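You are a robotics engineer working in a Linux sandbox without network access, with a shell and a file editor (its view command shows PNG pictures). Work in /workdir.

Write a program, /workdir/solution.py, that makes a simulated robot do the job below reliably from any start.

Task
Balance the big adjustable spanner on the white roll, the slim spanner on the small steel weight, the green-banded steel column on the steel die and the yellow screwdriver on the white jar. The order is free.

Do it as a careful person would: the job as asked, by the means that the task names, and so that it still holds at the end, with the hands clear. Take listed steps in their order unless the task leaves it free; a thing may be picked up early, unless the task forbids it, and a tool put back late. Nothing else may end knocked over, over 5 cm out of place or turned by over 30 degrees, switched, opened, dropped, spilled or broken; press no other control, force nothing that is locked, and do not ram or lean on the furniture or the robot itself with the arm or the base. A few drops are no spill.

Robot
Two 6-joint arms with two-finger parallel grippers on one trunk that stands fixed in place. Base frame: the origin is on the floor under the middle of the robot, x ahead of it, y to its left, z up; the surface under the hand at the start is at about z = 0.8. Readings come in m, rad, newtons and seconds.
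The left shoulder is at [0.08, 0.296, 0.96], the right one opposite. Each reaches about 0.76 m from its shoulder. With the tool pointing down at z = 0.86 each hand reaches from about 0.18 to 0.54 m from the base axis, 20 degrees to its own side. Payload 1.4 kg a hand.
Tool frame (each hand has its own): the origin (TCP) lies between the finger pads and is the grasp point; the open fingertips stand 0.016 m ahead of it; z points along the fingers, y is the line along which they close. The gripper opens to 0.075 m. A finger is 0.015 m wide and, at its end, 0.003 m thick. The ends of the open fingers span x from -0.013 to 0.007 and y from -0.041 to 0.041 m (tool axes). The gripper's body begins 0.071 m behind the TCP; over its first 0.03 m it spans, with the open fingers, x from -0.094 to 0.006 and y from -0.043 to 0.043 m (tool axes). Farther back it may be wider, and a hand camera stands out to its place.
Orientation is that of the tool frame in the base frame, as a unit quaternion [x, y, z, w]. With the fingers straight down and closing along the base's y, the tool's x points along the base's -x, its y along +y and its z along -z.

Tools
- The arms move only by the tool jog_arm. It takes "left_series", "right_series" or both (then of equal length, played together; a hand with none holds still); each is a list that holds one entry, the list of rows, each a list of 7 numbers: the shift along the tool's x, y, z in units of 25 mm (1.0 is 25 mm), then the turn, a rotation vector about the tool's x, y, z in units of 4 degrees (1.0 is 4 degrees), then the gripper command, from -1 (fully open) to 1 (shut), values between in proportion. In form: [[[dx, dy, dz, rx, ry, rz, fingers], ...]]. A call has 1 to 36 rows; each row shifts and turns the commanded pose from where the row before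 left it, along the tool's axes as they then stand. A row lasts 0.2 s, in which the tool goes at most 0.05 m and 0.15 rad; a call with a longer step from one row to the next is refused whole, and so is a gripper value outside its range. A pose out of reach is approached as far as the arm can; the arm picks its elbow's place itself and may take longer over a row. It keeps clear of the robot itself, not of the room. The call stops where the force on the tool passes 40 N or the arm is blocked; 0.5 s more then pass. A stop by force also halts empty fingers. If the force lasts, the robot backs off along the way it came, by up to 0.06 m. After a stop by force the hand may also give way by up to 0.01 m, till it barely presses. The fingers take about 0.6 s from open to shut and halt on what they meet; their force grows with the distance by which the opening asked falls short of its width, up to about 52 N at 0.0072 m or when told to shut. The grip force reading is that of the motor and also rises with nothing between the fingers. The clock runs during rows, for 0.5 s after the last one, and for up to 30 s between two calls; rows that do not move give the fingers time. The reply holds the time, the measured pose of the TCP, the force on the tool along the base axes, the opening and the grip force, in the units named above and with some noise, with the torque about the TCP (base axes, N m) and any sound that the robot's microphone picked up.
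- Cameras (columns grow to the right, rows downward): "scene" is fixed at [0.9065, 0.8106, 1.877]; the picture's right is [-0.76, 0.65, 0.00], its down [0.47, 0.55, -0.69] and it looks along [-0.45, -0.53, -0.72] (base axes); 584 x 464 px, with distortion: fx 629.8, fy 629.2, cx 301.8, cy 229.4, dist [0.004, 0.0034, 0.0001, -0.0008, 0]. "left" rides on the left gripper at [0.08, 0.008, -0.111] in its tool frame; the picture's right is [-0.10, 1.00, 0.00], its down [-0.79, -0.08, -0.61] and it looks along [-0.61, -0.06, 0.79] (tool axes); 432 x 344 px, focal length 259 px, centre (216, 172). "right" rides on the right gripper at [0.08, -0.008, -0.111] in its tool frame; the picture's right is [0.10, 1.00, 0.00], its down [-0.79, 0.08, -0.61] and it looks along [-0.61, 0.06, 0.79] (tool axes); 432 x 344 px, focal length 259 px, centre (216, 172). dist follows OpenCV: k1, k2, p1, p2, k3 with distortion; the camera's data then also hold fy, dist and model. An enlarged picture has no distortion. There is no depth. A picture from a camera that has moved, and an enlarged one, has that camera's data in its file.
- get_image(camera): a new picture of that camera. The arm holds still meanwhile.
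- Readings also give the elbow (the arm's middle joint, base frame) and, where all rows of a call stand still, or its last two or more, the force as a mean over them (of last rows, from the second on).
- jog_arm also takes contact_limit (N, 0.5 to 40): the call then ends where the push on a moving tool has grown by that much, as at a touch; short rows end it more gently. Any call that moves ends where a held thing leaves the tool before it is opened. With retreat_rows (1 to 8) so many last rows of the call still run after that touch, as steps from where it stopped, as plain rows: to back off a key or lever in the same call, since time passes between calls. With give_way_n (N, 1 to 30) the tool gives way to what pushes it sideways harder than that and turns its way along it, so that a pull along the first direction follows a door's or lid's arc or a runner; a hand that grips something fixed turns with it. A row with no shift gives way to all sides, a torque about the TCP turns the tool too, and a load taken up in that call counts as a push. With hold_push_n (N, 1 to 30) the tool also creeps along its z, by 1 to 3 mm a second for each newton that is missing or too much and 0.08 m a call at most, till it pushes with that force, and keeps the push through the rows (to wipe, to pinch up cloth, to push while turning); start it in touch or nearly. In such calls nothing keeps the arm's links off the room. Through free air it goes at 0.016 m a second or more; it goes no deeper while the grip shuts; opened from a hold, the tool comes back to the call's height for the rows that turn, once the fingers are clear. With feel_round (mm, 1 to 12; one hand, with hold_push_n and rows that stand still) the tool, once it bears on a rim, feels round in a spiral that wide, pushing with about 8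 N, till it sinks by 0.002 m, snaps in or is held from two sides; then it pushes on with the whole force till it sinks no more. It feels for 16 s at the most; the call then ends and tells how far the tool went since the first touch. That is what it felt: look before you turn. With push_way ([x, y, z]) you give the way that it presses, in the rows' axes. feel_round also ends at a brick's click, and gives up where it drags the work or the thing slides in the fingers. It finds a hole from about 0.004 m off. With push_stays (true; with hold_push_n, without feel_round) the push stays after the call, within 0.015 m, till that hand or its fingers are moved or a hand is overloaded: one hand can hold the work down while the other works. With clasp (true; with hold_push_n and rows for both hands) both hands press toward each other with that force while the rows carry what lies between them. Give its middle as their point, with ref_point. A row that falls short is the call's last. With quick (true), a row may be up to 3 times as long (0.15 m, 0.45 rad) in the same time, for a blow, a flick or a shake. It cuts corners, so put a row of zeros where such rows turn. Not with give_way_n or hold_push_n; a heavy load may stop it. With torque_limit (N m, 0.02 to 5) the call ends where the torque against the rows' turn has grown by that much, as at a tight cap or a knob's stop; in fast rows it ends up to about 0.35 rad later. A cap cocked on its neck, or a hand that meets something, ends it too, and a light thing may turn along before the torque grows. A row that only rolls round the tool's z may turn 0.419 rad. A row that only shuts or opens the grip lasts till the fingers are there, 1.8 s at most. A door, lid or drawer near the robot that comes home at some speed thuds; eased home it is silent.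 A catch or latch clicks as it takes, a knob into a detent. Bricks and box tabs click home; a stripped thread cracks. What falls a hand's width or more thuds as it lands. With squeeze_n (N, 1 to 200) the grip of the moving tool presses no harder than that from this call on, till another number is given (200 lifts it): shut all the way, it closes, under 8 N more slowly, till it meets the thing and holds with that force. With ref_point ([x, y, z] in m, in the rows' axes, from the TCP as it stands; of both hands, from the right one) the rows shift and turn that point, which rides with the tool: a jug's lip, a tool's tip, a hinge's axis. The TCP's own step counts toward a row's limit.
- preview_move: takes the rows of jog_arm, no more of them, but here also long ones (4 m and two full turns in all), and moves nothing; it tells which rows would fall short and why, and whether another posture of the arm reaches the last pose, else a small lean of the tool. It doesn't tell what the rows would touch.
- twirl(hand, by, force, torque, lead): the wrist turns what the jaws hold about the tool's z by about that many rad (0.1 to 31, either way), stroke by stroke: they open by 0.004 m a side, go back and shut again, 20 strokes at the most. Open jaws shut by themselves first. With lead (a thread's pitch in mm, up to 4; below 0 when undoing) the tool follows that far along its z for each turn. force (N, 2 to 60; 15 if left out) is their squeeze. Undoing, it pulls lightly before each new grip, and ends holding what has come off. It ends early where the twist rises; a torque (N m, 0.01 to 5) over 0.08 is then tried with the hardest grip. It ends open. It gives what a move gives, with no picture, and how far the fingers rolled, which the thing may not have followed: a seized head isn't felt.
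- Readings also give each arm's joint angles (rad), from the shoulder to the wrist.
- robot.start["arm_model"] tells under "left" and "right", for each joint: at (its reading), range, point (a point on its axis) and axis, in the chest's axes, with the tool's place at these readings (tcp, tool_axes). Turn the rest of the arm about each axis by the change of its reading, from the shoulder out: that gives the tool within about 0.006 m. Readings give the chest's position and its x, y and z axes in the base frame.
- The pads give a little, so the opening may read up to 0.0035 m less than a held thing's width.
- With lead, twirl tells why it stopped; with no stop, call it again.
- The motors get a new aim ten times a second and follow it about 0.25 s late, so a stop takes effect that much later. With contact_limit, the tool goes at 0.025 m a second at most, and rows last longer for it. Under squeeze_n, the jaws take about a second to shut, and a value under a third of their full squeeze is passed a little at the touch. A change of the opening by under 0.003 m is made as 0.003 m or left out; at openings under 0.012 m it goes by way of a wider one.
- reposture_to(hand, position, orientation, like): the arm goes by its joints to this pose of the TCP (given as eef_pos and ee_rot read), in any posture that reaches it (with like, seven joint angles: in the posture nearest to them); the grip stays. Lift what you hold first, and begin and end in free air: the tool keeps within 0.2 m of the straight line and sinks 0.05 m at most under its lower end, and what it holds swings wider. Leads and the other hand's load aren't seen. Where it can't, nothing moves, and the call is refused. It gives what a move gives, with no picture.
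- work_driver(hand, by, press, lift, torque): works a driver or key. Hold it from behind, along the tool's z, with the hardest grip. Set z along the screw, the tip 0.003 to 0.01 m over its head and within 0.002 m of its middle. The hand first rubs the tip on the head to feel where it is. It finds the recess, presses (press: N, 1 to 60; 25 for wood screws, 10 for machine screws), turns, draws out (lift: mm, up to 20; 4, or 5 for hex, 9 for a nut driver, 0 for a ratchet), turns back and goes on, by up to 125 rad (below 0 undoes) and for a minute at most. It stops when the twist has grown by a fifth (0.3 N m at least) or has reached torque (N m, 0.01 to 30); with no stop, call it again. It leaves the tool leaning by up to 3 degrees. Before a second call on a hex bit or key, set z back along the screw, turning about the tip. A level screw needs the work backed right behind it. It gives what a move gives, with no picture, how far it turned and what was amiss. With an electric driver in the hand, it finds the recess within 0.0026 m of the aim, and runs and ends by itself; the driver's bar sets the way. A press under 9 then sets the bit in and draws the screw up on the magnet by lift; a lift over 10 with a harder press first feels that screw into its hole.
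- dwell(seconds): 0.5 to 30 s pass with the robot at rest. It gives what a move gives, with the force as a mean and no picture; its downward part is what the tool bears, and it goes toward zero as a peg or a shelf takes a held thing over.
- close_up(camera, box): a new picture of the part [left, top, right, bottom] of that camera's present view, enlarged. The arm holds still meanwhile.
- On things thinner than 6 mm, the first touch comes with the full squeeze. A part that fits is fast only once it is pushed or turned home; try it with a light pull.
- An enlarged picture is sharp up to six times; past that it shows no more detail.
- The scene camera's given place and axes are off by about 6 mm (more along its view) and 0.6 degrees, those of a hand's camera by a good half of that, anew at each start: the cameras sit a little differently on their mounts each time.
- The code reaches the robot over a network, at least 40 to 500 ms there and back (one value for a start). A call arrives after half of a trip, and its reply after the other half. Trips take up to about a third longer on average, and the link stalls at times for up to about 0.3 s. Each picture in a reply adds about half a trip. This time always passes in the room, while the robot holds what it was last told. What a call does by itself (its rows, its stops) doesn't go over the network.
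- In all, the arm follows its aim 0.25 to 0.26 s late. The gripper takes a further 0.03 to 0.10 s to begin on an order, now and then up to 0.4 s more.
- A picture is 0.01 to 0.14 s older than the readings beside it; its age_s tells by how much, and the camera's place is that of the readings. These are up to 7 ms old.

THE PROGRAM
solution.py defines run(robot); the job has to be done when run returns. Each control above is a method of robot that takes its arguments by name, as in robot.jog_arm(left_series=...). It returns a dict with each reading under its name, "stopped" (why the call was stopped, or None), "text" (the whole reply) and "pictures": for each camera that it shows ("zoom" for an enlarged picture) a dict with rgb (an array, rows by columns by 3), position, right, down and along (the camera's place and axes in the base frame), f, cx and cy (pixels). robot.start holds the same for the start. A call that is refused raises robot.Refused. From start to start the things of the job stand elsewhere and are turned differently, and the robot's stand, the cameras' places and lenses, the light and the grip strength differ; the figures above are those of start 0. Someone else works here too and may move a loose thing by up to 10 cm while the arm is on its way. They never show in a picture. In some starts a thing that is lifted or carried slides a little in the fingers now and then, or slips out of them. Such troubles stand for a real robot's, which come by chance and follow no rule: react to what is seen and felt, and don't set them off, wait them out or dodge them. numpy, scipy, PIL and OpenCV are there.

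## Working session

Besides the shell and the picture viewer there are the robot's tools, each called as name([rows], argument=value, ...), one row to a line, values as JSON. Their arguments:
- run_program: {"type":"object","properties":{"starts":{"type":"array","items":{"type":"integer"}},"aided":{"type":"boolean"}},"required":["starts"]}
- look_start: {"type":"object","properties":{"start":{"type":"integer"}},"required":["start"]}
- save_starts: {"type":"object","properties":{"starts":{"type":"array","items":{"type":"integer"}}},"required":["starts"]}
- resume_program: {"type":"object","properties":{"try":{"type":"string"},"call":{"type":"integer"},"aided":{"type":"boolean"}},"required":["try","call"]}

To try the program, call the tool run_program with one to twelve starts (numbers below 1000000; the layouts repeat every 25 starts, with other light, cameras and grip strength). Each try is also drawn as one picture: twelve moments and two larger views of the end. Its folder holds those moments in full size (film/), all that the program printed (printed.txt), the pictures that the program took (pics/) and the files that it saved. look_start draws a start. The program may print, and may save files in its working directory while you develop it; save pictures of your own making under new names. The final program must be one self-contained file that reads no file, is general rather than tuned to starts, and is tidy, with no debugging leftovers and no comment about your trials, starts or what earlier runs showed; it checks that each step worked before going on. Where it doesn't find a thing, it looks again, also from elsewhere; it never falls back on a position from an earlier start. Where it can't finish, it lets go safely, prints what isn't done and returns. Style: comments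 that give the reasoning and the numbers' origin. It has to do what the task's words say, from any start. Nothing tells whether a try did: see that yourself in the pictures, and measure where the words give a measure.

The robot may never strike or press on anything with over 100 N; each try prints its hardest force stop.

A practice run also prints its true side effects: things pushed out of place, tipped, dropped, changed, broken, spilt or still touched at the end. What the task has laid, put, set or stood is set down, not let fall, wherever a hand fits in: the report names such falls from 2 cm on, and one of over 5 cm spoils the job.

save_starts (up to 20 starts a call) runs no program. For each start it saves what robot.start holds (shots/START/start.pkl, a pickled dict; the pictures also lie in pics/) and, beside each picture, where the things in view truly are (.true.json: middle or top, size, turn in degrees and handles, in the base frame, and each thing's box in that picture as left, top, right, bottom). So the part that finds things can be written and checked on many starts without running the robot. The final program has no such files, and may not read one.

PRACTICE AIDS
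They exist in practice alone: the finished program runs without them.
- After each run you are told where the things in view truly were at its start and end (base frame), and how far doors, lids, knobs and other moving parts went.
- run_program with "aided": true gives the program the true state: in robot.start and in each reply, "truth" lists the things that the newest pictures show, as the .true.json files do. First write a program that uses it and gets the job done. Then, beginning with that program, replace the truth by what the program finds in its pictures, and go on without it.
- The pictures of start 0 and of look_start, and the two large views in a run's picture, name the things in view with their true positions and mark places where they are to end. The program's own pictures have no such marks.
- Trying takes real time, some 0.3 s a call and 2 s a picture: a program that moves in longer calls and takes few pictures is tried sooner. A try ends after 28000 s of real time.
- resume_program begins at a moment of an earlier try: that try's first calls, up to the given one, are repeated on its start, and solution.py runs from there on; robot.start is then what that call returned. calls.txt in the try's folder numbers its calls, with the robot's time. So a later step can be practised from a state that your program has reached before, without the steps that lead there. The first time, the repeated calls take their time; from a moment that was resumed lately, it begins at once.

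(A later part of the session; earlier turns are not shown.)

View /workdir/viz/s.png

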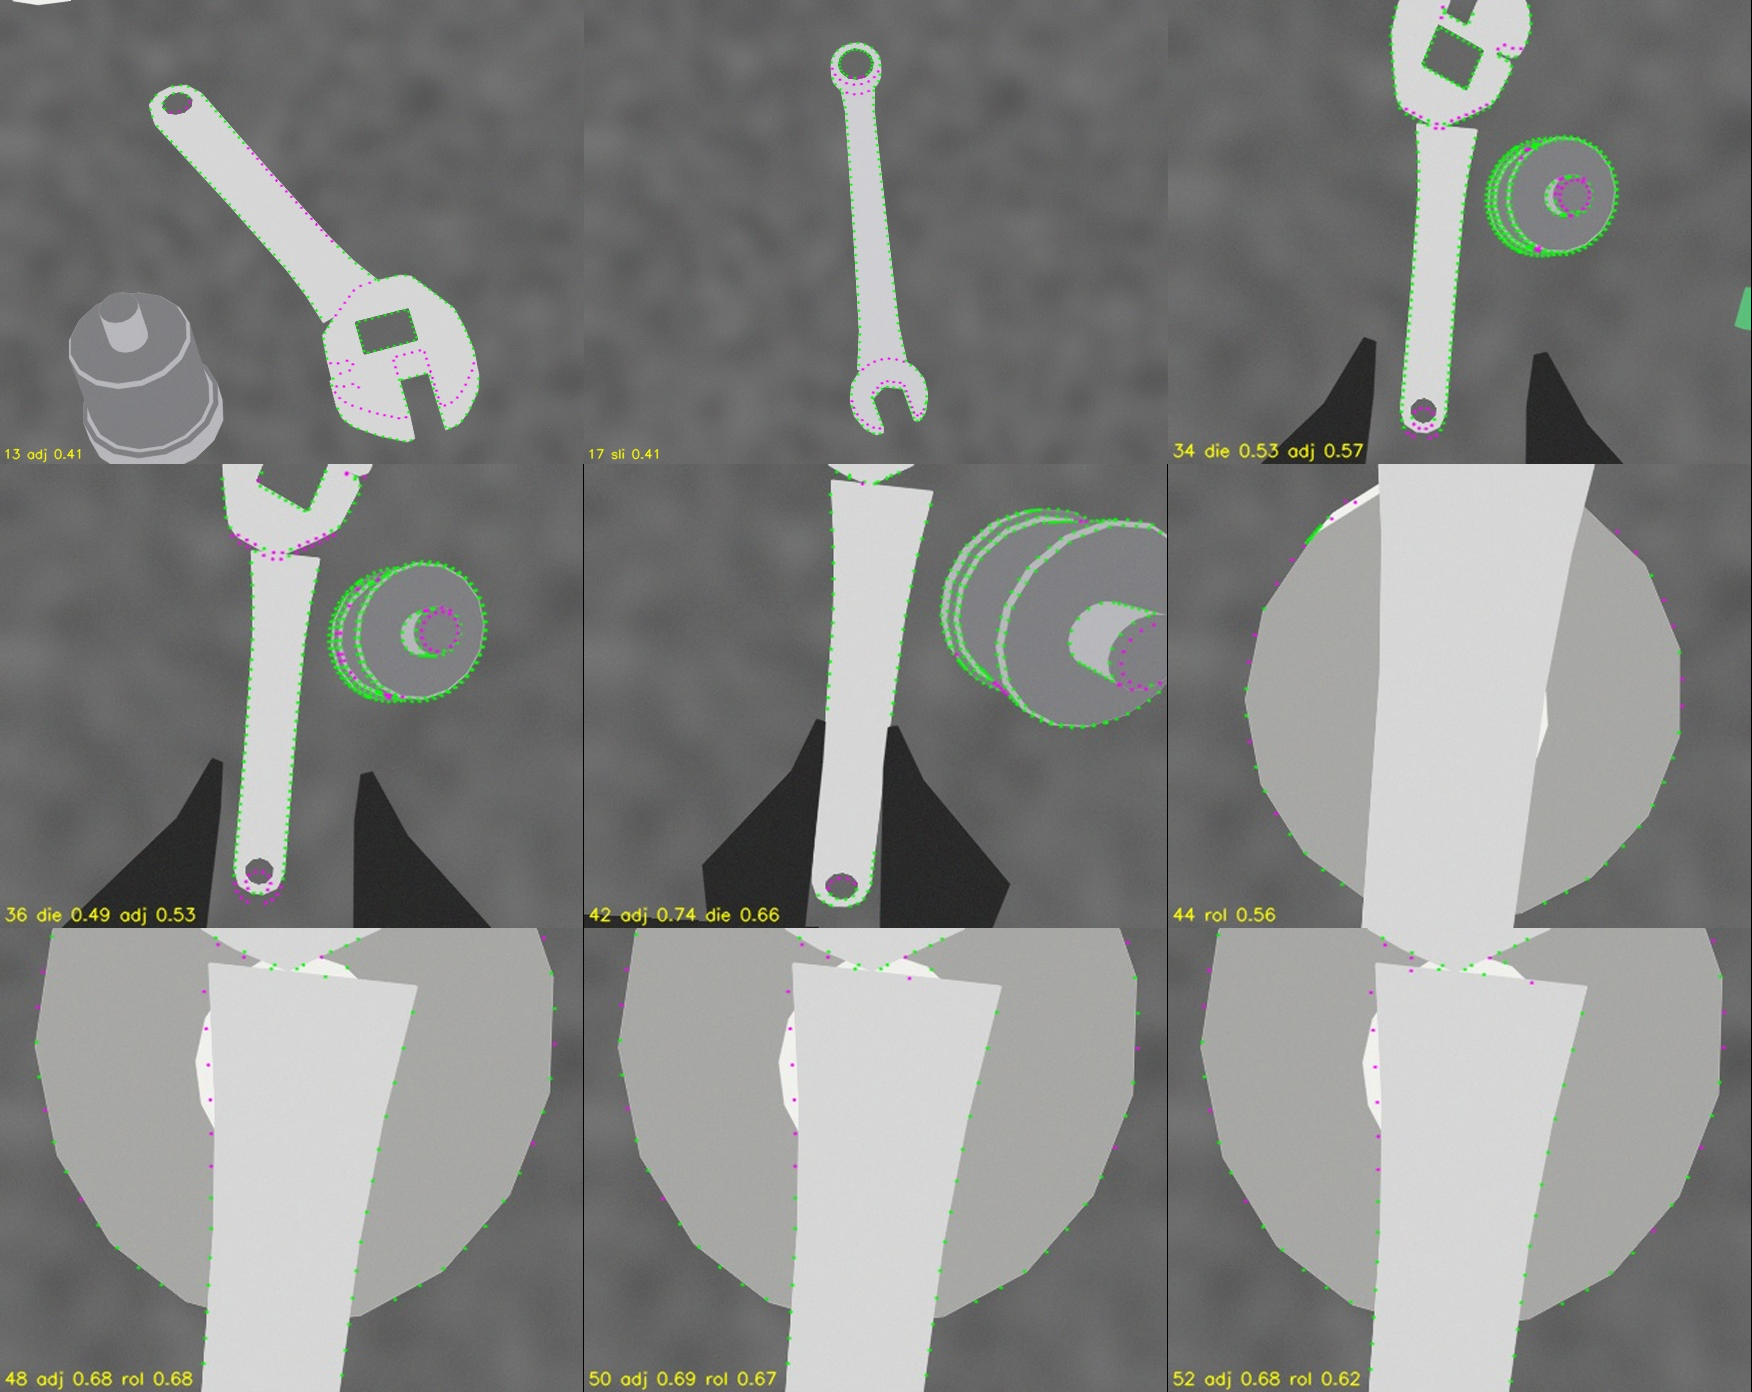

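```bash
cd /workdir; ls; wc -l dev/src/*.py dev/*.py; cat dev/mk.sh; cat dev/src/10_base.py dev/src/20_shapes.py
```

```text
dev
pics
runs
shots
solution.py
start0
viz
   115 dev/src/10_base.py
   227 dev/src/20_shapes.py
   139 dev/src/30_vision.py
   232 dev/src/35_world.py
    85 dev/src/37_seek.py
   309 dev/src/40_plan.py
   142 dev/src/50_arm.py
   106 dev/src/55_eyes.py
   278 dev/src/60_job.py
    19 dev/dbg.py
    23 dev/exp1.py
    22 dev/exp2.py
    31 dev/exp3.py
    12 dev/exp4.py
     8 dev/exp5.py
    82 dev/hook.py
    21 dev/kin0.py
    96 dev/lib0.py
     5 dev/load.py
    95 dev/mock.py
     9 dev/plot.py
    15 dev/r_d.py
    19 dev/r_d2.py
    22 dev/rect.py
    63 dev/refine.py
    56 dev/refine2.py
    11 dev/sheet.py
    16 dev/t1.py
    17 dev/t10.py
     8 dev/t11.py
     6 dev/t12.py
    23 dev/t13.py
    30 dev/t2.py
    27 dev/t3.py
     9 dev/t4.py
    26 dev/t5.py
    10 dev/t6.py
    36 dev/t7.py
    22 dev/t8.py
    22 dev/t9.py
    18 dev/tab.py
    10 dev/tab2.py
   265 dev/vis0.py
     9 dev/vs.py
  2796 total
cd /workdir; cat dev/src/*.py dev/dbg.py dev/hook.py $1 > solution.py
"""Balance four tools on four supports.

The eight things are found by fitting their outlines to the edges in the pictures.  The same fits
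tell how far each arm truly is from its readings, so a tool is grasped, and then lowered on to its
support, by what the hand's own camera sees.  Each tool is looked at again once the hand is clear.
"""
import collections
import functools
import itertools
import math

import cv2
import numpy as np
from scipy.spatial.transform import Rotation

MM = 1e-3
DEG = math.pi / 180
BENCH = 0.8                      # height of the bench top, from the task

# ---------------------------------------------------------------------------------------------
# Geometry.  A pose is a 4 x 4 matrix.

X, Y, Z = np.eye(3)
inv = np.linalg.inv
norm = np.linalg.norm


def rot(vector):
    return cv2.Rodrigues(np.asarray(vector, float))[0]


def rotvec(R):
    return Rotation.from_matrix(R).as_rotvec()


def pose(R, p=(0, 0, 0)):
    T = np.eye(4)
    T[:3, :3], T[:3, 3] = R, p
    return T


def shift(p):
    return pose(np.eye(3), p)


def twist(v):
    return pose(rot(v[3:]), v[:3])


def at(T, points):
    return np.asarray(points) @ T[:3, :3].T + T[:3, 3]


def unit(v):
    return v / np.maximum(norm(v, axis=-1, keepdims=True), 1e-12)


def heading(T):
    return math.atan2(T[1, 0], T[0, 0])


def sigmas(mm, degrees):
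    return np.r_[np.broadcast_to(mm, 3) * MM, np.broadcast_to(degrees, 3) * DEG]


# ---------------------------------------------------------------------------------------------
# The arms' kinematics, in closed form.  Lengths and joint ranges are those of the robot's
# "arm_model"; the third of its seven joints never moves and is left out.

SIDE = {'left': 1, 'right': -1}
SHOULDER = {hand: np.array([0.06, 0.3 * side, 0.96]) for hand, side in SIDE.items()}
UPPER, FORE, BEND = 0.264, math.hypot(0.245, 0.06), math.atan2(0.06, 0.245)
OFFSET, WRIST = 0.02, 0.074
TOOL = np.array([0.044, 0, 0.1663])          # from the wrist to the TCP, in tool axes
DOWN = np.diag([-1., 1, -1])                 # the tool's axes with the fingers straight down
# The elbow is straight at 0.24 rad; below 0.55 the controller no longer follows exactly.
Q_LOW = np.array([-2.58, -1.53, 0.55, -1.536, 0.035, -2.059])
Q_HIGH = np.array([3.0, 2.059, 3.05, 1.536, 3.1, 2.059])


def forward(hand, q):
    side = SIDE[hand]
    swing, pitch, fore = rot(-side * q[0] * Z), q[1] + q[2] + q[3] - math.pi, q[1] + q[2] - BEND
    wrist = [OFFSET + UPPER * math.sin(q[1]) + FORE * math.sin(fore) - WRIST * math.sin(pitch), 0,
             UPPER * math.cos(q[1]) + FORE * math.cos(fore) - WRIST * math.cos(pitch)]
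    R = swing @ rot(pitch * Y) @ rot(side * (q[4] - math.pi / 2) * X) @ rot(side * q[5] * Z) @ DOWN
    return pose(R, SHOULDER[hand] + swing @ wrist + R @ TOOL)


def inverse(hand, T):
    """The joint angles for a pose of the tool, or None if it is out of reach."""
    side = SIDE[hand]
    x, y, z = T[:3, 3] - T[:3, :3] @ TOOL - SHOULDER[hand]
    swing = math.atan2(y, x)
    M = rot(-swing * Z) @ T[:3, :3] @ DOWN
    pitch = math.atan2(M[0, 2], M[2, 2])
    r, z = math.hypot(x, y) - OFFSET + WRIST * math.sin(pitch), z + WRIST * math.cos(pitch)
    cosine = (r * r + z * z - UPPER ** 2 - FORE ** 2) / (2 * UPPER * FORE)
    if abs(cosine) > 1:
        return None
    elbow = math.acos(cosine)
    lift = math.atan2(r, z) - math.atan2(FORE * math.sin(elbow), UPPER + FORE * cosine)
    return np.array([-side * swing, lift, elbow + BEND, pitch + math.pi - lift - elbow - BEND,
                     math.acos(np.clip(side * M[1, 2], -1, 1)), side * math.atan2(M[1, 0], M[1, 1])])


def slack(q):
    """How far (rad) a posture is from the nearest joint limit."""
    return -1. if q is None else min((q - Q_LOW).min(), (Q_HIGH - q).min())


def read_pose(reply, hand):
    return pose(Rotation.from_quat(reply[hand + '_ee_rot']).as_matrix(), reply[hand + '_eef_pos'])


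# ---------------------------------------------------------------------------------------------
# Shapes.  Each part, given in mm, tells which edges it shows to an eye: as points, their
# directions, and weights for how surely an edge is to be seen there.

def dotted(corners, step):
    """Points every `step` along a line through the corners, with the line's direction at each."""
    points, directions = [], []
    for a, b in zip(corners, corners[1:]):
        n = max(1, round(norm(b - a) / step))
        points.append(a + np.outer((np.arange(n) + .5) / n, b - a))
        directions.append(np.tile(unit(b - a), (n, 1)))
    return np.vstack(points), np.vstack(directions)


def circle(x, r, n, way=1):
    return [(x + r * math.cos(a), r * math.sin(a)) for a in way * np.arange(n) * 2 * math.pi / n]


class Turned:
    """A body of revolution with the profile (r, z); `rims` weighs the rims that show as creases."""

    def __init__(self, profile, rims, step):
        self.profile, self.rims, self.step = np.array(profile, float), rims, step

    def edges(self, eye):
        far, bearing = math.hypot(eye[0], eye[1]), math.atan2(eye[1], eye[0])
        slopes = np.vstack([[1, 0], np.diff(self.profile, axis=0), [-1, 0]])
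        P, D, W = [], [], []
        for i, (r, z) in enumerate(self.profile):
            n = max(16, int(2 * math.pi * r / self.step))
            a = (np.arange(n) + .5) * 2 * math.pi / n
            below, above = (dz * (far * np.cos(a) - r) > dr * (eye[2] - z) for dr, dz in slopes[i:i + 2])
            cos, sin = np.cos(a + bearing), np.sin(a + bearing)
            P.append(np.c_[r * cos, r * sin, np.full(n, z)])
            D.append(np.c_[-sin, cos, np.zeros(n)])
            # A foot's outline merges with its shadow.
            W.append(np.where(below != above, 1 if z else .6, below * self.rims.get(i, 0)))
        for (r, z), (dr, dz) in zip(self.profile, slopes[1:]):
            cos = (r + dr / max(dz, 1e-6) * (eye[2] - z)) / far
            if abs(cos) < 1 and dz > 1.4:
                for a in bearing + math.acos(cos), bearing - math.acos(cos):
                    out = np.array([math.cos(a), math.sin(a), 0])
                    points, directions = dotted([r * out + z * Z, (r + dr) * out + (z + dz) * Z], self.step)
                    P.append(points)
                    D.append(directions)
                    W.append(np.ones(len(points)))
        return np.vstack(P), np.vstack(D), np.concatenate(W)

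    def inside(self, points):
        x, y, z = np.moveaxis(points, -1, 0)
        radii = [np.interp(z + d, self.profile[:, 1], self.profile[:, 0], 0, 0) for d in (-.1, .1)]
        return np.hypot(x, y) < np.minimum(*radii) - .15

    def hulls(self):
        rings = [np.c_[circle(0, r, 16), np.full(16, z)] for r, z in self.profile]
        return [np.vstack(pair) for pair in zip(rings, rings[1:])]


class Plate:
    """An outline (material on its left), `half` thick to each side, its edges rounded by `bevel`."""

    def __init__(self, outline, half, step=2.5, bevel=0., hole=False):
        self.corners = np.c_[outline, np.zeros(len(outline))]
        self.half, self.bevel, self.hole = half, bevel, hole
        self.P, self.D = dotted(np.vstack([self.corners, self.corners[:1]]), step)

    def edges(self, eye):
        out = np.cross(self.D, Z)
        if self.bevel:
            graze = unit(np.cross(self.D, eye - self.P))
            graze *= np.sign((graze * out).sum(1))[:, None]
            P = self.P + self.bevel * (graze - out) + (self.half - self.bevel) * np.sign(graze[:, 2:]) * Z
            return P, self.D, np.ones(len(P))
        facing = ((eye - self.P) * out).sum(1) > 0
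        near = np.sign(eye[2]) * self.half * Z
        return (np.vstack([self.P + near, self.P - near]), np.vstack([self.D, self.D]),
                np.r_[facing | (abs(eye[2]) > self.half), facing * (0 if self.hole else .4)])

    def inside(self, points):
        return np.zeros(points.shape[:-1], bool)

    def hulls(self):
        return [] if self.hole else [np.vstack([self.corners + self.half * Z, self.corners - self.half * Z])]


class Bar(Plate):
    """The stretch of a spanner between its ends: two rounded flanks, given as (x, half width)."""

    def __init__(self, widths, half, bevel):
        flanks = [[(x, w) for x, w in widths[::-1]], [(x, -w) for x, w in widths]]
        super().__init__(sum(flanks, []), half, bevel=bevel)
        dots = [dotted(np.c_[flank, np.zeros(len(flank))], 3.5) for flank in flanks]
        self.P, self.D = map(np.vstack, zip(*dots))


class Nut(Plate):
    """A hexagonal prism."""

    def __init__(self, radius, half):
        super().__init__(circle(0, radius, 6), half)
        self.radius = radius

    def edges(self, eye):
        parts = [super().edges(eye)]
        flats = np.cross(np.roll(self.corners, -1, 0) - self.corners, Z)
        facing = ((eye - self.corners) * flats).sum(1) > 0
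        for corner, a, b in zip(self.corners, facing, np.roll(facing, 1)):
            P, D = dotted([corner - self.half * Z, corner + self.half * Z], 2.5)
            parts.append((P, D, np.full(len(P), .5 * (a or b))))
        return map(np.concatenate, zip(*parts))

    def inside(self, points):
        return (norm(points[..., :2], axis=-1) < .85 * self.radius) & (abs(points[..., 2]) < self.half - .1)


class Moved:
    """A part whose own axes are carried into the thing's by the matrix T."""

    def __init__(self, part, T):
        self.part, self.T = part, T

    def edges(self, eye):
        P, D, W = self.part.edges(at(inv(self.T), eye))
        return at(self.T, P), unit(D @ self.T[:3, :3].T), W

    def inside(self, points):
        return self.part.inside(at(inv(self.T), points))

    def hulls(self):
        return [at(self.T, hull) for hull in self.part.hulls()]


def laid(part, origin=(0, 0, 0), dip=0., flat=1.):
    """A part laid down with its own z along the thing's x, dipping by some degrees and flattened."""
    return Moved(part, pose(rot(dip * DEG * Y) @ np.c_[-flat * Z, Y, X], origin))


class Shape:
    """A thing's parts.  `rest` is its origin's height over the bench, `paint` a colour and its spots."""

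    def __init__(self, parts, rest=0., paint=None):
        self.parts, self.rest, self.paint = parts, rest * MM, paint
        self.hulls = [hull * MM for part in parts for hull in part.hulls()]
        self.points = np.vstack(self.hulls)
        self.top, self.radius = self.points[:, 2].max(), self.points[:, 1].max()

    def edges(self, eye):
        eye = eye / MM
        P, D, W = map(np.concatenate, zip(*(part.edges(eye) for part in self.parts)))
        P, D, W = P[W > 0], D[W > 0], W[W > 0]
        rays = P[:, None] + unit(eye - P)[:, None] * np.geomspace(.4, 70, 26)[:, None]
        free = ~np.any([part.inside(rays).any(1) for part in self.parts], 0)
        return P[free] * MM, D[free], W[free]


# The sizes were measured in enlarged pictures of the things, taken from several sides.  A tool's x
# runs along it, toward its jaws or blade; a support's origin is the middle of its foot.
BIG, SLIM, COLUMN, DRIVER = 'adjustable spanner', 'slim spanner', 'column', 'screwdriver'
ROLL, WEIGHT, DIE, JAR = 'roll', 'weight', 'die', 'jar'
SUPPORT = {BIG: ROLL, SLIM: WEIGHT, COLUMN: DIE, DRIVER: JAR}
GREEN, YELLOW, RED, WHITE = range(8, 12)     # numbered on from the eight directions of an edge
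SHAPES = {
    BIG: Shape([
        Plate([(42, -11.4), (46.4, -18.7), (57.8, -23.8), (60.2, -22.8), (62.4, -16.6), (66.6, -18.1),
               (64.9, -24.8), (66.3, -28), (73.1, -29.5), (78.8, -28.4), (87.9, -23.4), (96.6, -17),
               (96.9, -14.2), (71.1, -4.6), (75, 6.1), (101, -3.4), (101.7, 1.9), (99.1, 7.5), (93.3, 15.5),
               (87.5, 19.7), (76, 23.1), (66.1, 25.1), (54.5, 23.5), (43.1, 21.5), (40, 18.7), (36.6, 9.6),
               (34.8, 2.8)], 6.9, 3),
        Plate([(55.6, 11.9), (69.8, 6.7), (63.1, -11.4), (48.9, -6.2)], 6.9, hole=True),
        Bar([(-102.5, 2.6), (-99.3, 8.2), (-92, 10.6), (-39, 9.7), (4, 9.7), (19, 10.6), (34, 12.5)], 3.7, 3),
        Plate(circle(-91.5, 5.5, 10, -1), 3.7, hole=True)], rest=7.5),
    SLIM: Shape([
        Plate([(60.1, -4.5), (63.2, -9.1), (68.1, -12.5), (73.7, -13.5), (79.4, -12.4), (84.4, -9),
               (87.4, -4.6), (86.9, -2), (73.3, -5.6), (68, 0), (69.7, 7.4), (83.1, 10.7), (83.4, 12.6),
               (80.3, 15), (74.4, 16.4), (68.7, 15.6), (63.4, 12.3), (60, 7.1), (58.7, 1.2)], 2.65),
        Bar([(-66.5, 7), (-56, 5.9), (-33, 6.15), (10, 6.9), (45, 7.7), (61, 9.6)], 1.8, 1.7),
        Plate(circle(-76.4, 10.6, 20), 4),
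        Plate(circle(-76.4, 7.3, 12, -1), 4, hole=True)], rest=3.7),
    COLUMN: Shape([
        laid(Turned([(3.9, -60), (3.9, -30.01), (4.8, -30), (4.8, 30), (3.9, 30.01), (3.9, 60)], {2: 1.5, 3: 1.5}, 3)),
        laid(Nut(7, 9), -69 * X), laid(Nut(7, 9), 69 * X)],
        rest=7, paint=(GREEN, [(x, y, 0) for x in (-26, -18, 18, 26) for y in (-2, 2)])),
    DRIVER: Shape([
        laid(Turned([(5.2, -107.6), (11.5, -106), (16.3, -100.5), (16.3, -80), (16.2, -60), (15.5, -45), (13, -32),
                     (12.5, -22), (13.9, -13), (11.9, -6.2), (9.8, -4.8), (2.9, -4.7), (2.9, 90), (3.5, 104)],
                    {11: .5}, 3.5), -3.5 * Z, dip=3.5, flat=.94)],
        rest=15.5, paint=(YELLOW, [(x, y, 0) for x in (-99, -16, -9) for y in (-7, 7)])),
    ROLL: Shape([
        Turned([(33.9, 0), (33.9, 40), (13, 40.01), (11, 40.02)], {0: 1, 1: 1, 2: 1, 3: .6}, 4)],
        paint=(WHITE, [(x, y, 40) for x, y in circle(0, 24, 8)])),
    WEIGHT: Shape([
        Turned([(15, 0), (15, 30.7), (6.7, 32.4), (6.7, 37.2), (11.9, 40.6), (10.5, 46)],
               {0: .6, 1: 1, 4: 1, 5: 1}, 2)]),
    DIE: Shape([
        Turned([(24, 0), (24, 9.6), (22.4, 10.9), (21, 11), (21, 46), (20, 47.8), (6.5, 47.9),
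                (6.5, 64.4), (5.3, 66)], {0: .5, 1: 1, 2: .5, 3: .5, 4: 1, 5: .5, 6: .5, 7: 1, 8: 1}, 2.5)]),
    JAR: Shape([
        Turned([(30, 0), (30, 70.7), (31, 71), (31, 83.5), (29.6, 85)], {0: .7, 2: 1, 3: 1, 4: .5}, 4)],
        paint=(RED, [(x, y, 85) for x, y in circle(0, 24, 8)])),
}

# A spanner that has fallen may lie on its other face, and then shows its mirror image.
TURNED_OVER = {name: Shape([Moved(part, np.diag([1., -1, 1, 1])) for part in SHAPES[name].parts], SHAPES[name].rest / MM)
               for name in (BIG, SLIM)}

# One finger in tool axes (mm), y counted outward from its pad: the outline that the hand's camera
# sees, from the far edge of the pad round the tip and back along the outer side.  The tip is where
# the task puts it; the rest was triangulated from pictures at several openings.
FINGER = np.array([(-41, 1.5, -26.4), (-8, 0, 11.5), (4.8, 0, 15.6), (6.4, 2.6, 14.6), (6.4, 7.6, -13),
                   (6.2, 22.6, -48)])


def finger_edges(opening):
    P, D = dotted(FINGER, 2)
    P = P * MM + opening / 2 * Y
    return np.vstack([P, P * [1, -1, 1]]), np.vstack([D, D * [1, -1, 1]]), np.ones(2 * len(P))


def gripper_hulls(opening):
    """Convex pieces that cover the fingers and the rail on which they run, in tool axes."""
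    slices = [[(x, y, z) for x in (far, 7) for y in (0, thick)]
              for far, thick, z in ((-4, 3, 16), (-29, 8, -12), (-60, 23, -50), (-60, 25, -66))]
    pieces = [np.array(a + b) * MM + opening / 2 * Y for a, b in zip(slices, slices[1:])]
    rail = np.array(list(itertools.product((-90, 8), (-65, 65), (-63, -95)))) * MM
    return pieces + [piece * [1, -1, 1] for piece in pieces] + [rail]
```

```bash
cd /workdir; cat dev/src/30_vision.py dev/src/35_world.py
```

```text
# ---------------------------------------------------------------------------------------------
# Pictures.

# Brightness and two colour differences, so that an edge between equally bright colours counts too.
OPPONENT = np.array([[.58, .58, .58], [-.6, 1.2, -.6], [.8, 0, -.8]])
CHANCE = .12                     # about what an edge response reads on the bare, mottled bench


def ramp(x, low, high):
    return np.clip((x - low) / (high - low), 0, 1)


class View:
    """A picture of one camera, made ready for finding edges."""

    def __init__(self, camera, picture):
        self.camera, self.rgb, self.f = camera, picture['rgb'], picture['f']
        self.centre = np.array([picture['cx'], picture['cy']]) - .5      # counted from a pixel's middle
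        self.K = np.array([[self.f, 0, self.centre[0]], [0, self.f, self.centre[1]], [0, 0, 1]])
        if 'dist' in picture:
            lens = self.K.copy()
            lens[1, 1] = picture['fy']
            self.rgb = cv2.undistort(self.rgb, lens, np.array(picture['dist']), None, self.K)
        self.size = np.array(self.rgb.shape[1::-1])
        axes = Rotation.from_matrix(np.c_[picture['right'], picture['down'], picture['along']])
        self.given = pose(axes.as_matrix(), picture['position'])
        # The root evens out the grain between bright and dark parts.
        image = cv2.GaussianBlur(cv2.transform(np.sqrt(self.rgb.astype('f4') + 10), OPPONENT), (0, 0), .9)
        self.gx, self.gy = cv2.Scharr(image, -1, 1, 0) / 32, cv2.Scharr(image, -1, 0, 1) / 32
        self.grain = float(np.median(norm(self.gx[::3, ::3], axis=2)))
        self.sharp = None

    def pixels(self, C):
        """Where points given in the camera's axes show."""
        return self.centre + self.f * C[..., :2] / np.maximum(C[..., 2:], 5 * MM)

    def holds(self, uv, border=4):
        return ((uv >= border) & (uv < self.size - border)).all(-1)

    def cover(self, hulls, grow):
        """A mask of what the convex hulls (camera axes) hide, grown by some pixels."""
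        mask = np.zeros(self.size[::-1], 'u1')
        for hull in hulls:
            if hull[:, 2].max() > 20 * MM:
                outline = cv2.convexHull(np.clip(self.pixels(hull), -2e4, 2e4).round().astype('i4'))
                cv2.fillConvexPoly(mask, outline, 1)
        return cv2.dilate(mask, np.ones((2 * grow + 1,) * 2, 'u1'))

    def responses(self, blur, mask):
        """Maps, from 0 to 1, of edges in eight directions and of four colours, `blur` pixels wide."""
        if self.sharp is None:
            xx, xy, yy = ((a * b).sum(2) for a, b in ((self.gx, self.gx), (self.gx, self.gy), (self.gy, self.gy)))
            self.sharp = []
            for angle in np.arange(8) * math.pi / 8:
                c, s = math.cos(angle), math.sin(angle)
                across = np.sqrt(np.maximum(c * c * xx + 2 * c * s * xy + s * s * yy, 0))
                along = np.sqrt(np.maximum(xx + yy - across ** 2, 0))
                # Soft slopes, such as those of shadows and sheen, are taken off.
                edge = np.maximum(across - 1.5 * along - .7 * cv2.GaussianBlur(across, (0, 0), 3), 0)
                self.sharp.append(edge / (edge + 4 * self.grain + .2))
            r, g, b = cv2.split(cv2.GaussianBlur(self.rgb.astype('f4'), (0, 0), 1) + 10)
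            self.sharp += [ramp(1 - np.maximum(r, b) / g, .04, .16), ramp((np.minimum(r, g) - b) / g, .22, .4),
                           ramp(1 - np.maximum(g, b) / r, .17, .3), ramp(np.minimum(g, r) / np.median(g), 1.1, 1.6)]
        widen = np.ones((2 * round(blur / 2) + 1,) * 2, 'u1')
        maps = np.array([cv2.GaussianBlur(cv2.dilate(m, widen) if k < GREEN else m, (0, 0), max(.6, .45 * blur))
                         for k, m in enumerate(self.sharp)], 'f4')
        maps[:, mask > 0] = CHANCE
        return maps

    def nearest_edges(self, uv, normals, spread):
        """For each point: how far along its normal the likeliest edge lies, and how clear that is."""
        reach = int(2.5 * spread) + 5
        tangents = normals[:, ::-1] * [1, -1]
        line = uv[:, None] + np.arange(-reach, reach + 1)[:, None] * normals[:, None]
        gx = gy = 0
        for side in (-2, 0, 2):
            where = (line + side * tangents[:, None]).astype('f4')
            gx = gx + cv2.remap(self.gx, where, None, cv2.INTER_LINEAR) / 3
            gy = gy + cv2.remap(self.gy, where, None, cv2.INTER_LINEAR) / 3
        across, along = (abs(gx * d[:, None, :1] + gy * d[:, None, 1:]) for d in (normals, tangents))
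        g = norm(across * (across ** 2 / (across ** 2 + 2 * along ** 2 + 1e-9)) ** 2, axis=2)
        a, b, c = g[:, :-2], g[:, 1:-1], g[:, 2:]
        offset = np.arange(1 - reach, reach) + np.clip(.5 * (a - c) / np.minimum(a - 2 * b + c, -1e-9), -.5, .5)
        peak = np.maximum(b - np.minimum(np.roll(b, 3, 1), np.roll(b, -3, 1)), 0) * ((b >= a) & (b > c))
        clear = peak / (peak + 4 * self.grain + .1) * np.exp(-.5 * (offset / spread) ** 2)
        best = np.arange(len(uv)), clear.argmax(1)
        return offset[best], clear[best]


class Outline:
    """The edges that a thing shows to a camera; T is the thing's pose in the camera's axes."""

    def __init__(self, view, edges, T, paint=None):
        self.view, self.paint = view, paint
        self.P, self.D, self.W = edges
        self.place(T)

    def place(self, T):
        self.T, self.C = T, at(T, self.P)
        self.uv = self.view.pixels(self.C)
        d = self.D @ T[:3, :3].T
        d = d[:, :2] - self.C[:, :2] * d[:, 2:] / np.maximum(self.C[:, 2:], 5 * MM)
        self.normals = unit(d)[:, ::-1] * [1, -1]
        # The dots of an edge that points at the camera crowd together and count for less.
        self.weights = self.W * np.minimum(norm(d, axis=1), 1) * (self.C[:, 2] > 20 * MM)

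    def keep_clear_of(self, mask):
        """Drops what is hidden or outside the picture; `shown` is the share that is left."""
        keep = self.view.holds(self.uv) & (self.weights > 0)
        keep[keep] = mask[self.uv[keep, 1].astype(int), self.uv[keep, 0].astype(int)] == 0
        self.shown = self.W[keep].sum() / self.W.sum()
        self.P, self.D, self.W = self.P[keep], self.D[keep], self.W[keep]
        self.place(self.T)
        return self

    def template(self):
        """Points (camera axes), the response map to be read at each, and weights that sum to 1."""
        C, W = self.C, self.weights / max(self.weights.sum(), 1e-9)
        maps = np.round(np.arctan2(self.normals[:, 1], self.normals[:, 0]) * 8 / math.pi).astype(int) % 8
        if self.paint:
            colour, spots = self.paint
            C, maps = np.vstack([C, at(self.T, np.array(spots) * MM)]), np.r_[maps, [colour] * len(spots)]
            W = np.r_[.75 * W, [.25 / len(spots)] * len(spots)]
        return C, maps, W

    def match(self, spread):
        """Normal equations for the twist (camera axes) that lays the outline on the picture's edges.

        Edges are sought some `spread` mm to each side.  `quality` is the share of them that is there.
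        """
        pixels = max(1., spread * MM * self.view.f / np.median(self.C[:, 2]))
        offset, clear = self.view.nearest_edges(self.uv, self.normals, pixels)
        self.quality = (clear * self.weights).sum() / max(self.weights.sum(), 1e-9)
        depth = np.maximum(self.C[:, 2:], 5 * MM)
        a = self.view.f / depth * np.c_[self.normals, -(self.normals * self.C[:, :2]).sum(1) / depth[:, 0]]
        J, w = np.c_[a, np.cross(self.C, a)], clear * self.weights / pixels ** 2
        return J.T @ (J * w[:, None]), J.T @ (w * offset)


# ---------------------------------------------------------------------------------------------
# What is known.

SEEN = .3        # share of a thing's edges that counts as seeing it; a wrong place gives up to about .2
FINGERS = 'fingers'
# How far the readings may be off (mm, degrees).  The cameras' figures are the task's.  An arm's
# error, measured against the things on the bench, is a shift and tilt of its base plus an offset
# in each joint; what these leave over ("drift") changes slowly with the posture.
SCENE_ERROR = sigmas((6, 6, 10), .7)
ARM_ERRORS = {'base': sigmas(6, (.6, .9, .2)), 'joints': np.array([.8, 1.2, 1.2, 2, 1.5, 2.5]) * DEG,
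              'drift': sigmas(1.2, .3), 'mount': sigmas((2.5, 2.5, 5), .25)}


class World:
    """One Gaussian over small corrections to the poses of the things, the arms and the cameras."""

    def __init__(self, start):
        keys = ['scene', *SHAPES, *itertools.product(SIDE, ARM_ERRORS)]
        self.slot = {key: slice(6 * k, 6 * k + 6) for k, key in enumerate(keys)}
        self.x, self.P = np.zeros(6 * len(keys)), np.eye(6 * len(keys)) * MM ** 2
        self.anchor = {}         # a thing's pose before its correction, in the room or in its holder
        self.holder = {}         # the hand that holds a thing
        self.shape = dict(SHAPES)
        self.forget('scene', SCENE_ERROR)
        self.mount, self.q, self.opening = {}, {}, {}
        for hand in SIDE:
            for kind, sigma in ARM_ERRORS.items():
                self.forget((hand, kind), sigma)
            reading = read_pose(start, hand)
            self.mount[hand] = inv(reading) @ View(hand, start['pictures'][hand]).given
            self.q[hand], self.opening[hand] = inverse(hand, reading), start[hand + '_grip_width']

    def save(self):
        return [part.copy() for part in (self.x, self.P, self.anchor, self.holder, self.shape)]

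    def restore(self, saved):
        self.x, self.P, self.anchor, self.holder, self.shape = (part.copy() for part in saved)

    def forget(self, key, sigma):
        s = self.slot[key]
        self.x[s] = self.P[s] = self.P[:, s] = 0
        self.P[s, s] = np.diag(sigma ** 2)

    def loosen(self, key, sigma, pivot=(0, 0, 0)):
        """Allows for a further shift, and a turn about the pivot."""
        A = np.diag(sigma)
        A[:3, 3:] = np.cross(pivot, A[3:, 3:]).T
        self.P[self.slot[key], self.slot[key]] += A @ A.T

    def put(self, name, T, sigma, hand=None):
        """Notes that a thing is at about this pose in the room, held by this hand if one is given."""
        self.anchor[name], self.holder[name] = inv(self.tool(hand)) @ T if hand else T, hand
        self.forget(name, sigma)

    def moved(self, hand, reading):
        """Takes a new reading of an arm; its drift is half forgotten over half a radian."""
        q = inverse(hand, reading)
        if q is None:
            return
        kept, s = math.exp(-norm(q - self.q[hand]) / .7), self.slot[hand, 'drift']
        self.q[hand] = q
        self.x[s] *= kept
        self.P[s] *= kept
        self.P[:, s] *= kept
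        self.loosen((hand, 'drift'), ARM_ERRORS['drift'] * math.sqrt(1 - kept ** 2))

    def base(self, hand, x):
        return shift(SHOULDER[hand]) @ twist(x[self.slot[hand, 'base']]) @ shift(-SHOULDER[hand])

    def tool(self, hand, q=None, x=None):
        """Where the tool truly is when the joints read q."""
        q, x = self.q[hand] if q is None else q, self.x if x is None else x
        return (self.base(hand, x) @ forward(hand, q + x[self.slot[hand, 'joints']])
                @ twist(x[self.slot[hand, 'drift']]))

    def joints_for(self, hand, T):
        """What the joints must read for the tool to be truly at T; None if it is out of reach."""
        q = inverse(hand, inv(self.base(hand, self.x)) @ T @ inv(twist(self.x[self.slot[hand, 'drift']])))
        return None if q is None else q - self.x[self.slot[hand, 'joints']]

    def camera(self, view, x=None):
        x = self.x if x is None else x
        if view.camera == 'scene':
            return view.given @ twist(x[self.slot['scene']])
        return self.tool(view.camera, x=x) @ self.lens(view.camera, x)

    def lens(self, hand, x=None):
        """A hand camera's pose in its tool's axes."""
        return self.mount[hand] @ twist((self.x if x is None else x)[self.slot[hand, 'mount']])

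    def thing(self, name, x=None):
        x = self.x if x is None else x
        T = self.anchor[name] @ twist(x[self.slot[name]])
        return self.tool(self.holder[name], x=x) @ T if self.holder[name] else T

    def in_hand(self, name):
        return self.anchor[name] @ twist(self.x[self.slot[name]])

    def relative(self, view, name, x):
        if name == FINGERS:
            return inv(self.lens(view.camera, x))
        return inv(self.camera(view, x)) @ self.thing(name, x)

    def jacobian(self, view, name, x):
        """How the corrections move a thing before a camera, as twists in the camera's axes."""
        owners = {view.camera, name, self.holder.get(name)}
        back, J = inv(self.relative(view, name, x)), np.zeros((6, len(x)))
        for key, s in self.slot.items():
            if key in owners or key[0] in owners:
                for k in range(s.start, s.stop):
                    nudged = x.copy()
                    nudged[k] += 1e-6
                    d = self.relative(view, name, nudged) @ back
                    J[:, k] = d[0, 3], d[1, 3], d[2, 3], d[2, 1], d[0, 2], d[1, 0]
        return J / 1e-6

    def gripper_mask(self, view, x=None):
        if view.camera == 'scene':
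            return view.cover([], 0)
        T = inv(self.lens(view.camera, x))
        return view.cover([at(T, hull) for hull in gripper_hulls(self.opening[view.camera])], 2 + int(view.f / 250))

    def taken(self, view):
        """A mask of what the gripper and the known things take up in a view."""
        hulls = [at(self.relative(view, name, self.x), hull) for name in self.anchor for hull in self.shape[name].hulls]
        return self.gripper_mask(view) | view.cover(hulls, 3)

    def outlines(self, view, names, x):
        """The named things' outlines, less what the gripper and the things in front of them hide."""
        if names == [FINGERS]:
            outline = Outline(view, finger_edges(self.opening[view.camera]), self.relative(view, FINGERS, x))
            return {FINGERS: outline.keep_clear_of(view.cover([], 0))}
        poses = {name: self.relative(view, name, x) for name in self.anchor}

        def rank(name):          # seen from above, raised tools hide supports, and supports hide lying tools
            raised = self.thing(name, x)[2, 3] > BENCH + 30 * MM
            return (not self.holder[name], not raised, name in SUPPORT, poses[name][2, 3])

        mask, found = self.gripper_mask(view, x), {}
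        for name in sorted(poses, key=rank):
            shape, T = self.shape[name], poses[name]
            uv = view.pixels(at(T, shape.points))
            if (uv.max(0) < 0).any() or (uv.min(0) > view.size).any():
                continue
            if name in names:
                outline = Outline(view, shape.edges(inv(T)[:3, 3]), T, shape.paint).keep_clear_of(mask)
                if outline.shown > .15 and outline.weights.sum() > 12:
                    found[name] = outline
            mask = mask | view.cover([at(T, hull) for hull in shape.hulls], 3)
        return found

    def guesses(self, view, names):
        """Likely corrections, found by trying thousands of them on ever sharper response maps."""
        outlines = self.outlines(view, names, self.x)
        if not outlines:
            return []
        root = np.linalg.cholesky(self.P + 1e-14 * np.eye(len(self.x)))
        parts = []
        for name, outline in outlines.items():
            C, maps, W = outline.template()
            if name != FINGERS and outline.paint:
                W = W * np.where(maps < GREEN, outline.shown ** .5, 1)
            few = (np.arange(len(C)) % (1 + len(C) // 90) == 0) | (maps >= GREEN)
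            C, maps, W = C[few], maps[few], np.where(maps < GREEN, W * (1 + len(W) // 90), W)[few]
            T = self.jacobian(view, name, self.x) @ root
            dC = T[:3].T + np.cross(T[3:].T, C[:, None])
            move = view.f / C[:, None, 2:] * (dC[..., :2] - C[:, None, :2] / C[:, None, 2:] * dC[..., 2:])
            parts.append((view.pixels(C), maps, W, move * view.holds(view.pixels(C))[:, None, None]))
        uv, maps, W, move = map(np.concatenate, zip(*parts))
        # Only the few ways in which the outlines can move by a pixel or more need trying.
        flat = move.transpose(0, 2, 1).reshape(-1, len(self.x))
        _, size, ways = np.linalg.svd(flat / math.sqrt(len(uv)), full_matrices=False)
        ways, size = ways[size > .7][:10], size[size > .7][:10]
        if not len(size):
            return [self.x]
        flat, random = (flat @ ways.T).astype('f4'), np.random.default_rng(0)
        blur = min(5., max(2., size[0] / 3))
        mask = view.cover([], 0) if names == [FINGERS] else self.gripper_mask(view)
        tries = 1.3 * random.standard_normal((int(min(8000, 200 * np.prod(1 + size / blur))), len(size)))
        for blur in blur, max(2., .7 * blur), 2., 1.2:
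            responses = view.responses(blur, mask)
            responses[:, [0, -1]] = responses[:, :, [0, -1]] = CHANCE
            scores = np.zeros(len(tries))
            for k in range(0, len(tries), 1000):
                where = (tries[k:k + 1000].astype('f4') @ flat.T).reshape(-1, len(uv), 2) + (uv + .5).astype('f4')
                u, v = np.moveaxis(np.clip(where.astype('i4'), 0, view.size - 1), -1, 0)
                scores[k:k + 1000] = responses[maps, v, u] @ W
            scores -= .004 * (tries ** 2).sum(1)
            best = []
            for z in tries[np.argsort(-scores)[:600]]:
                if len(best) < 12 and all(norm((z - other) * size) > 1.5 * blur for other in best):
                    best.append(z)
            step = np.minimum(.6 * blur / size, .6)
            tries = np.vstack([best, np.repeat(best, 150, 0) + step * random.standard_normal((150 * len(best), len(size)))])
        return [self.x + root @ (z @ ways) for z in best[:3]]

    def fit(self, view, names, x, spreads):
        """Gauss-Newton from x on the edges and the prior: the corrections, their covariance, the outlines."""
        outlines = self.outlines(view, names, x)
        J = {name: self.jacobian(view, name, x) for name in outlines}
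        prior = H = inv(self.P)
        for spread in spreads:
            H, g = prior.copy(), prior @ (self.x - x)
            for name, outline in outlines.items():
                outline.place(self.relative(view, name, x))
                Hk, gk = outline.match(spread)
                H += J[name].T @ Hk @ J[name]
                g += J[name].T @ gk
            x = x + np.linalg.solve(H, g)
        P = inv(H)
        return x, (P + P.T) / 2, outlines

    def observe(self, view, names=None, search=True):
        """Learns from a picture.  Returns the outlines of the things that it should show, with quality."""
        names = list(self.anchor) if names is None else names

        def merit(fitted):
            x, _, outlines = fitted
            surprise = (x - self.x) @ np.linalg.solve(self.P, x - self.x)
            return sum((o.quality - CHANCE) * o.shown ** .5 for o in outlines.values()) - .003 * surprise

        starts = self.guesses(view, names) if search else [self.x]
        if not starts:
            return {}
        x, _, outlines = max((self.fit(view, names, x, (1.5, 1.2, 1, .7, .5, .5, .3)) for x in starts), key=merit)
        seen = [name for name, outline in outlines.items() if outline.quality > SEEN]
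        if seen:
            self.x, self.P, better = self.fit(view, seen, x, (.7, .5, .3, .3))
            outlines.update(better)
        return outlines
```

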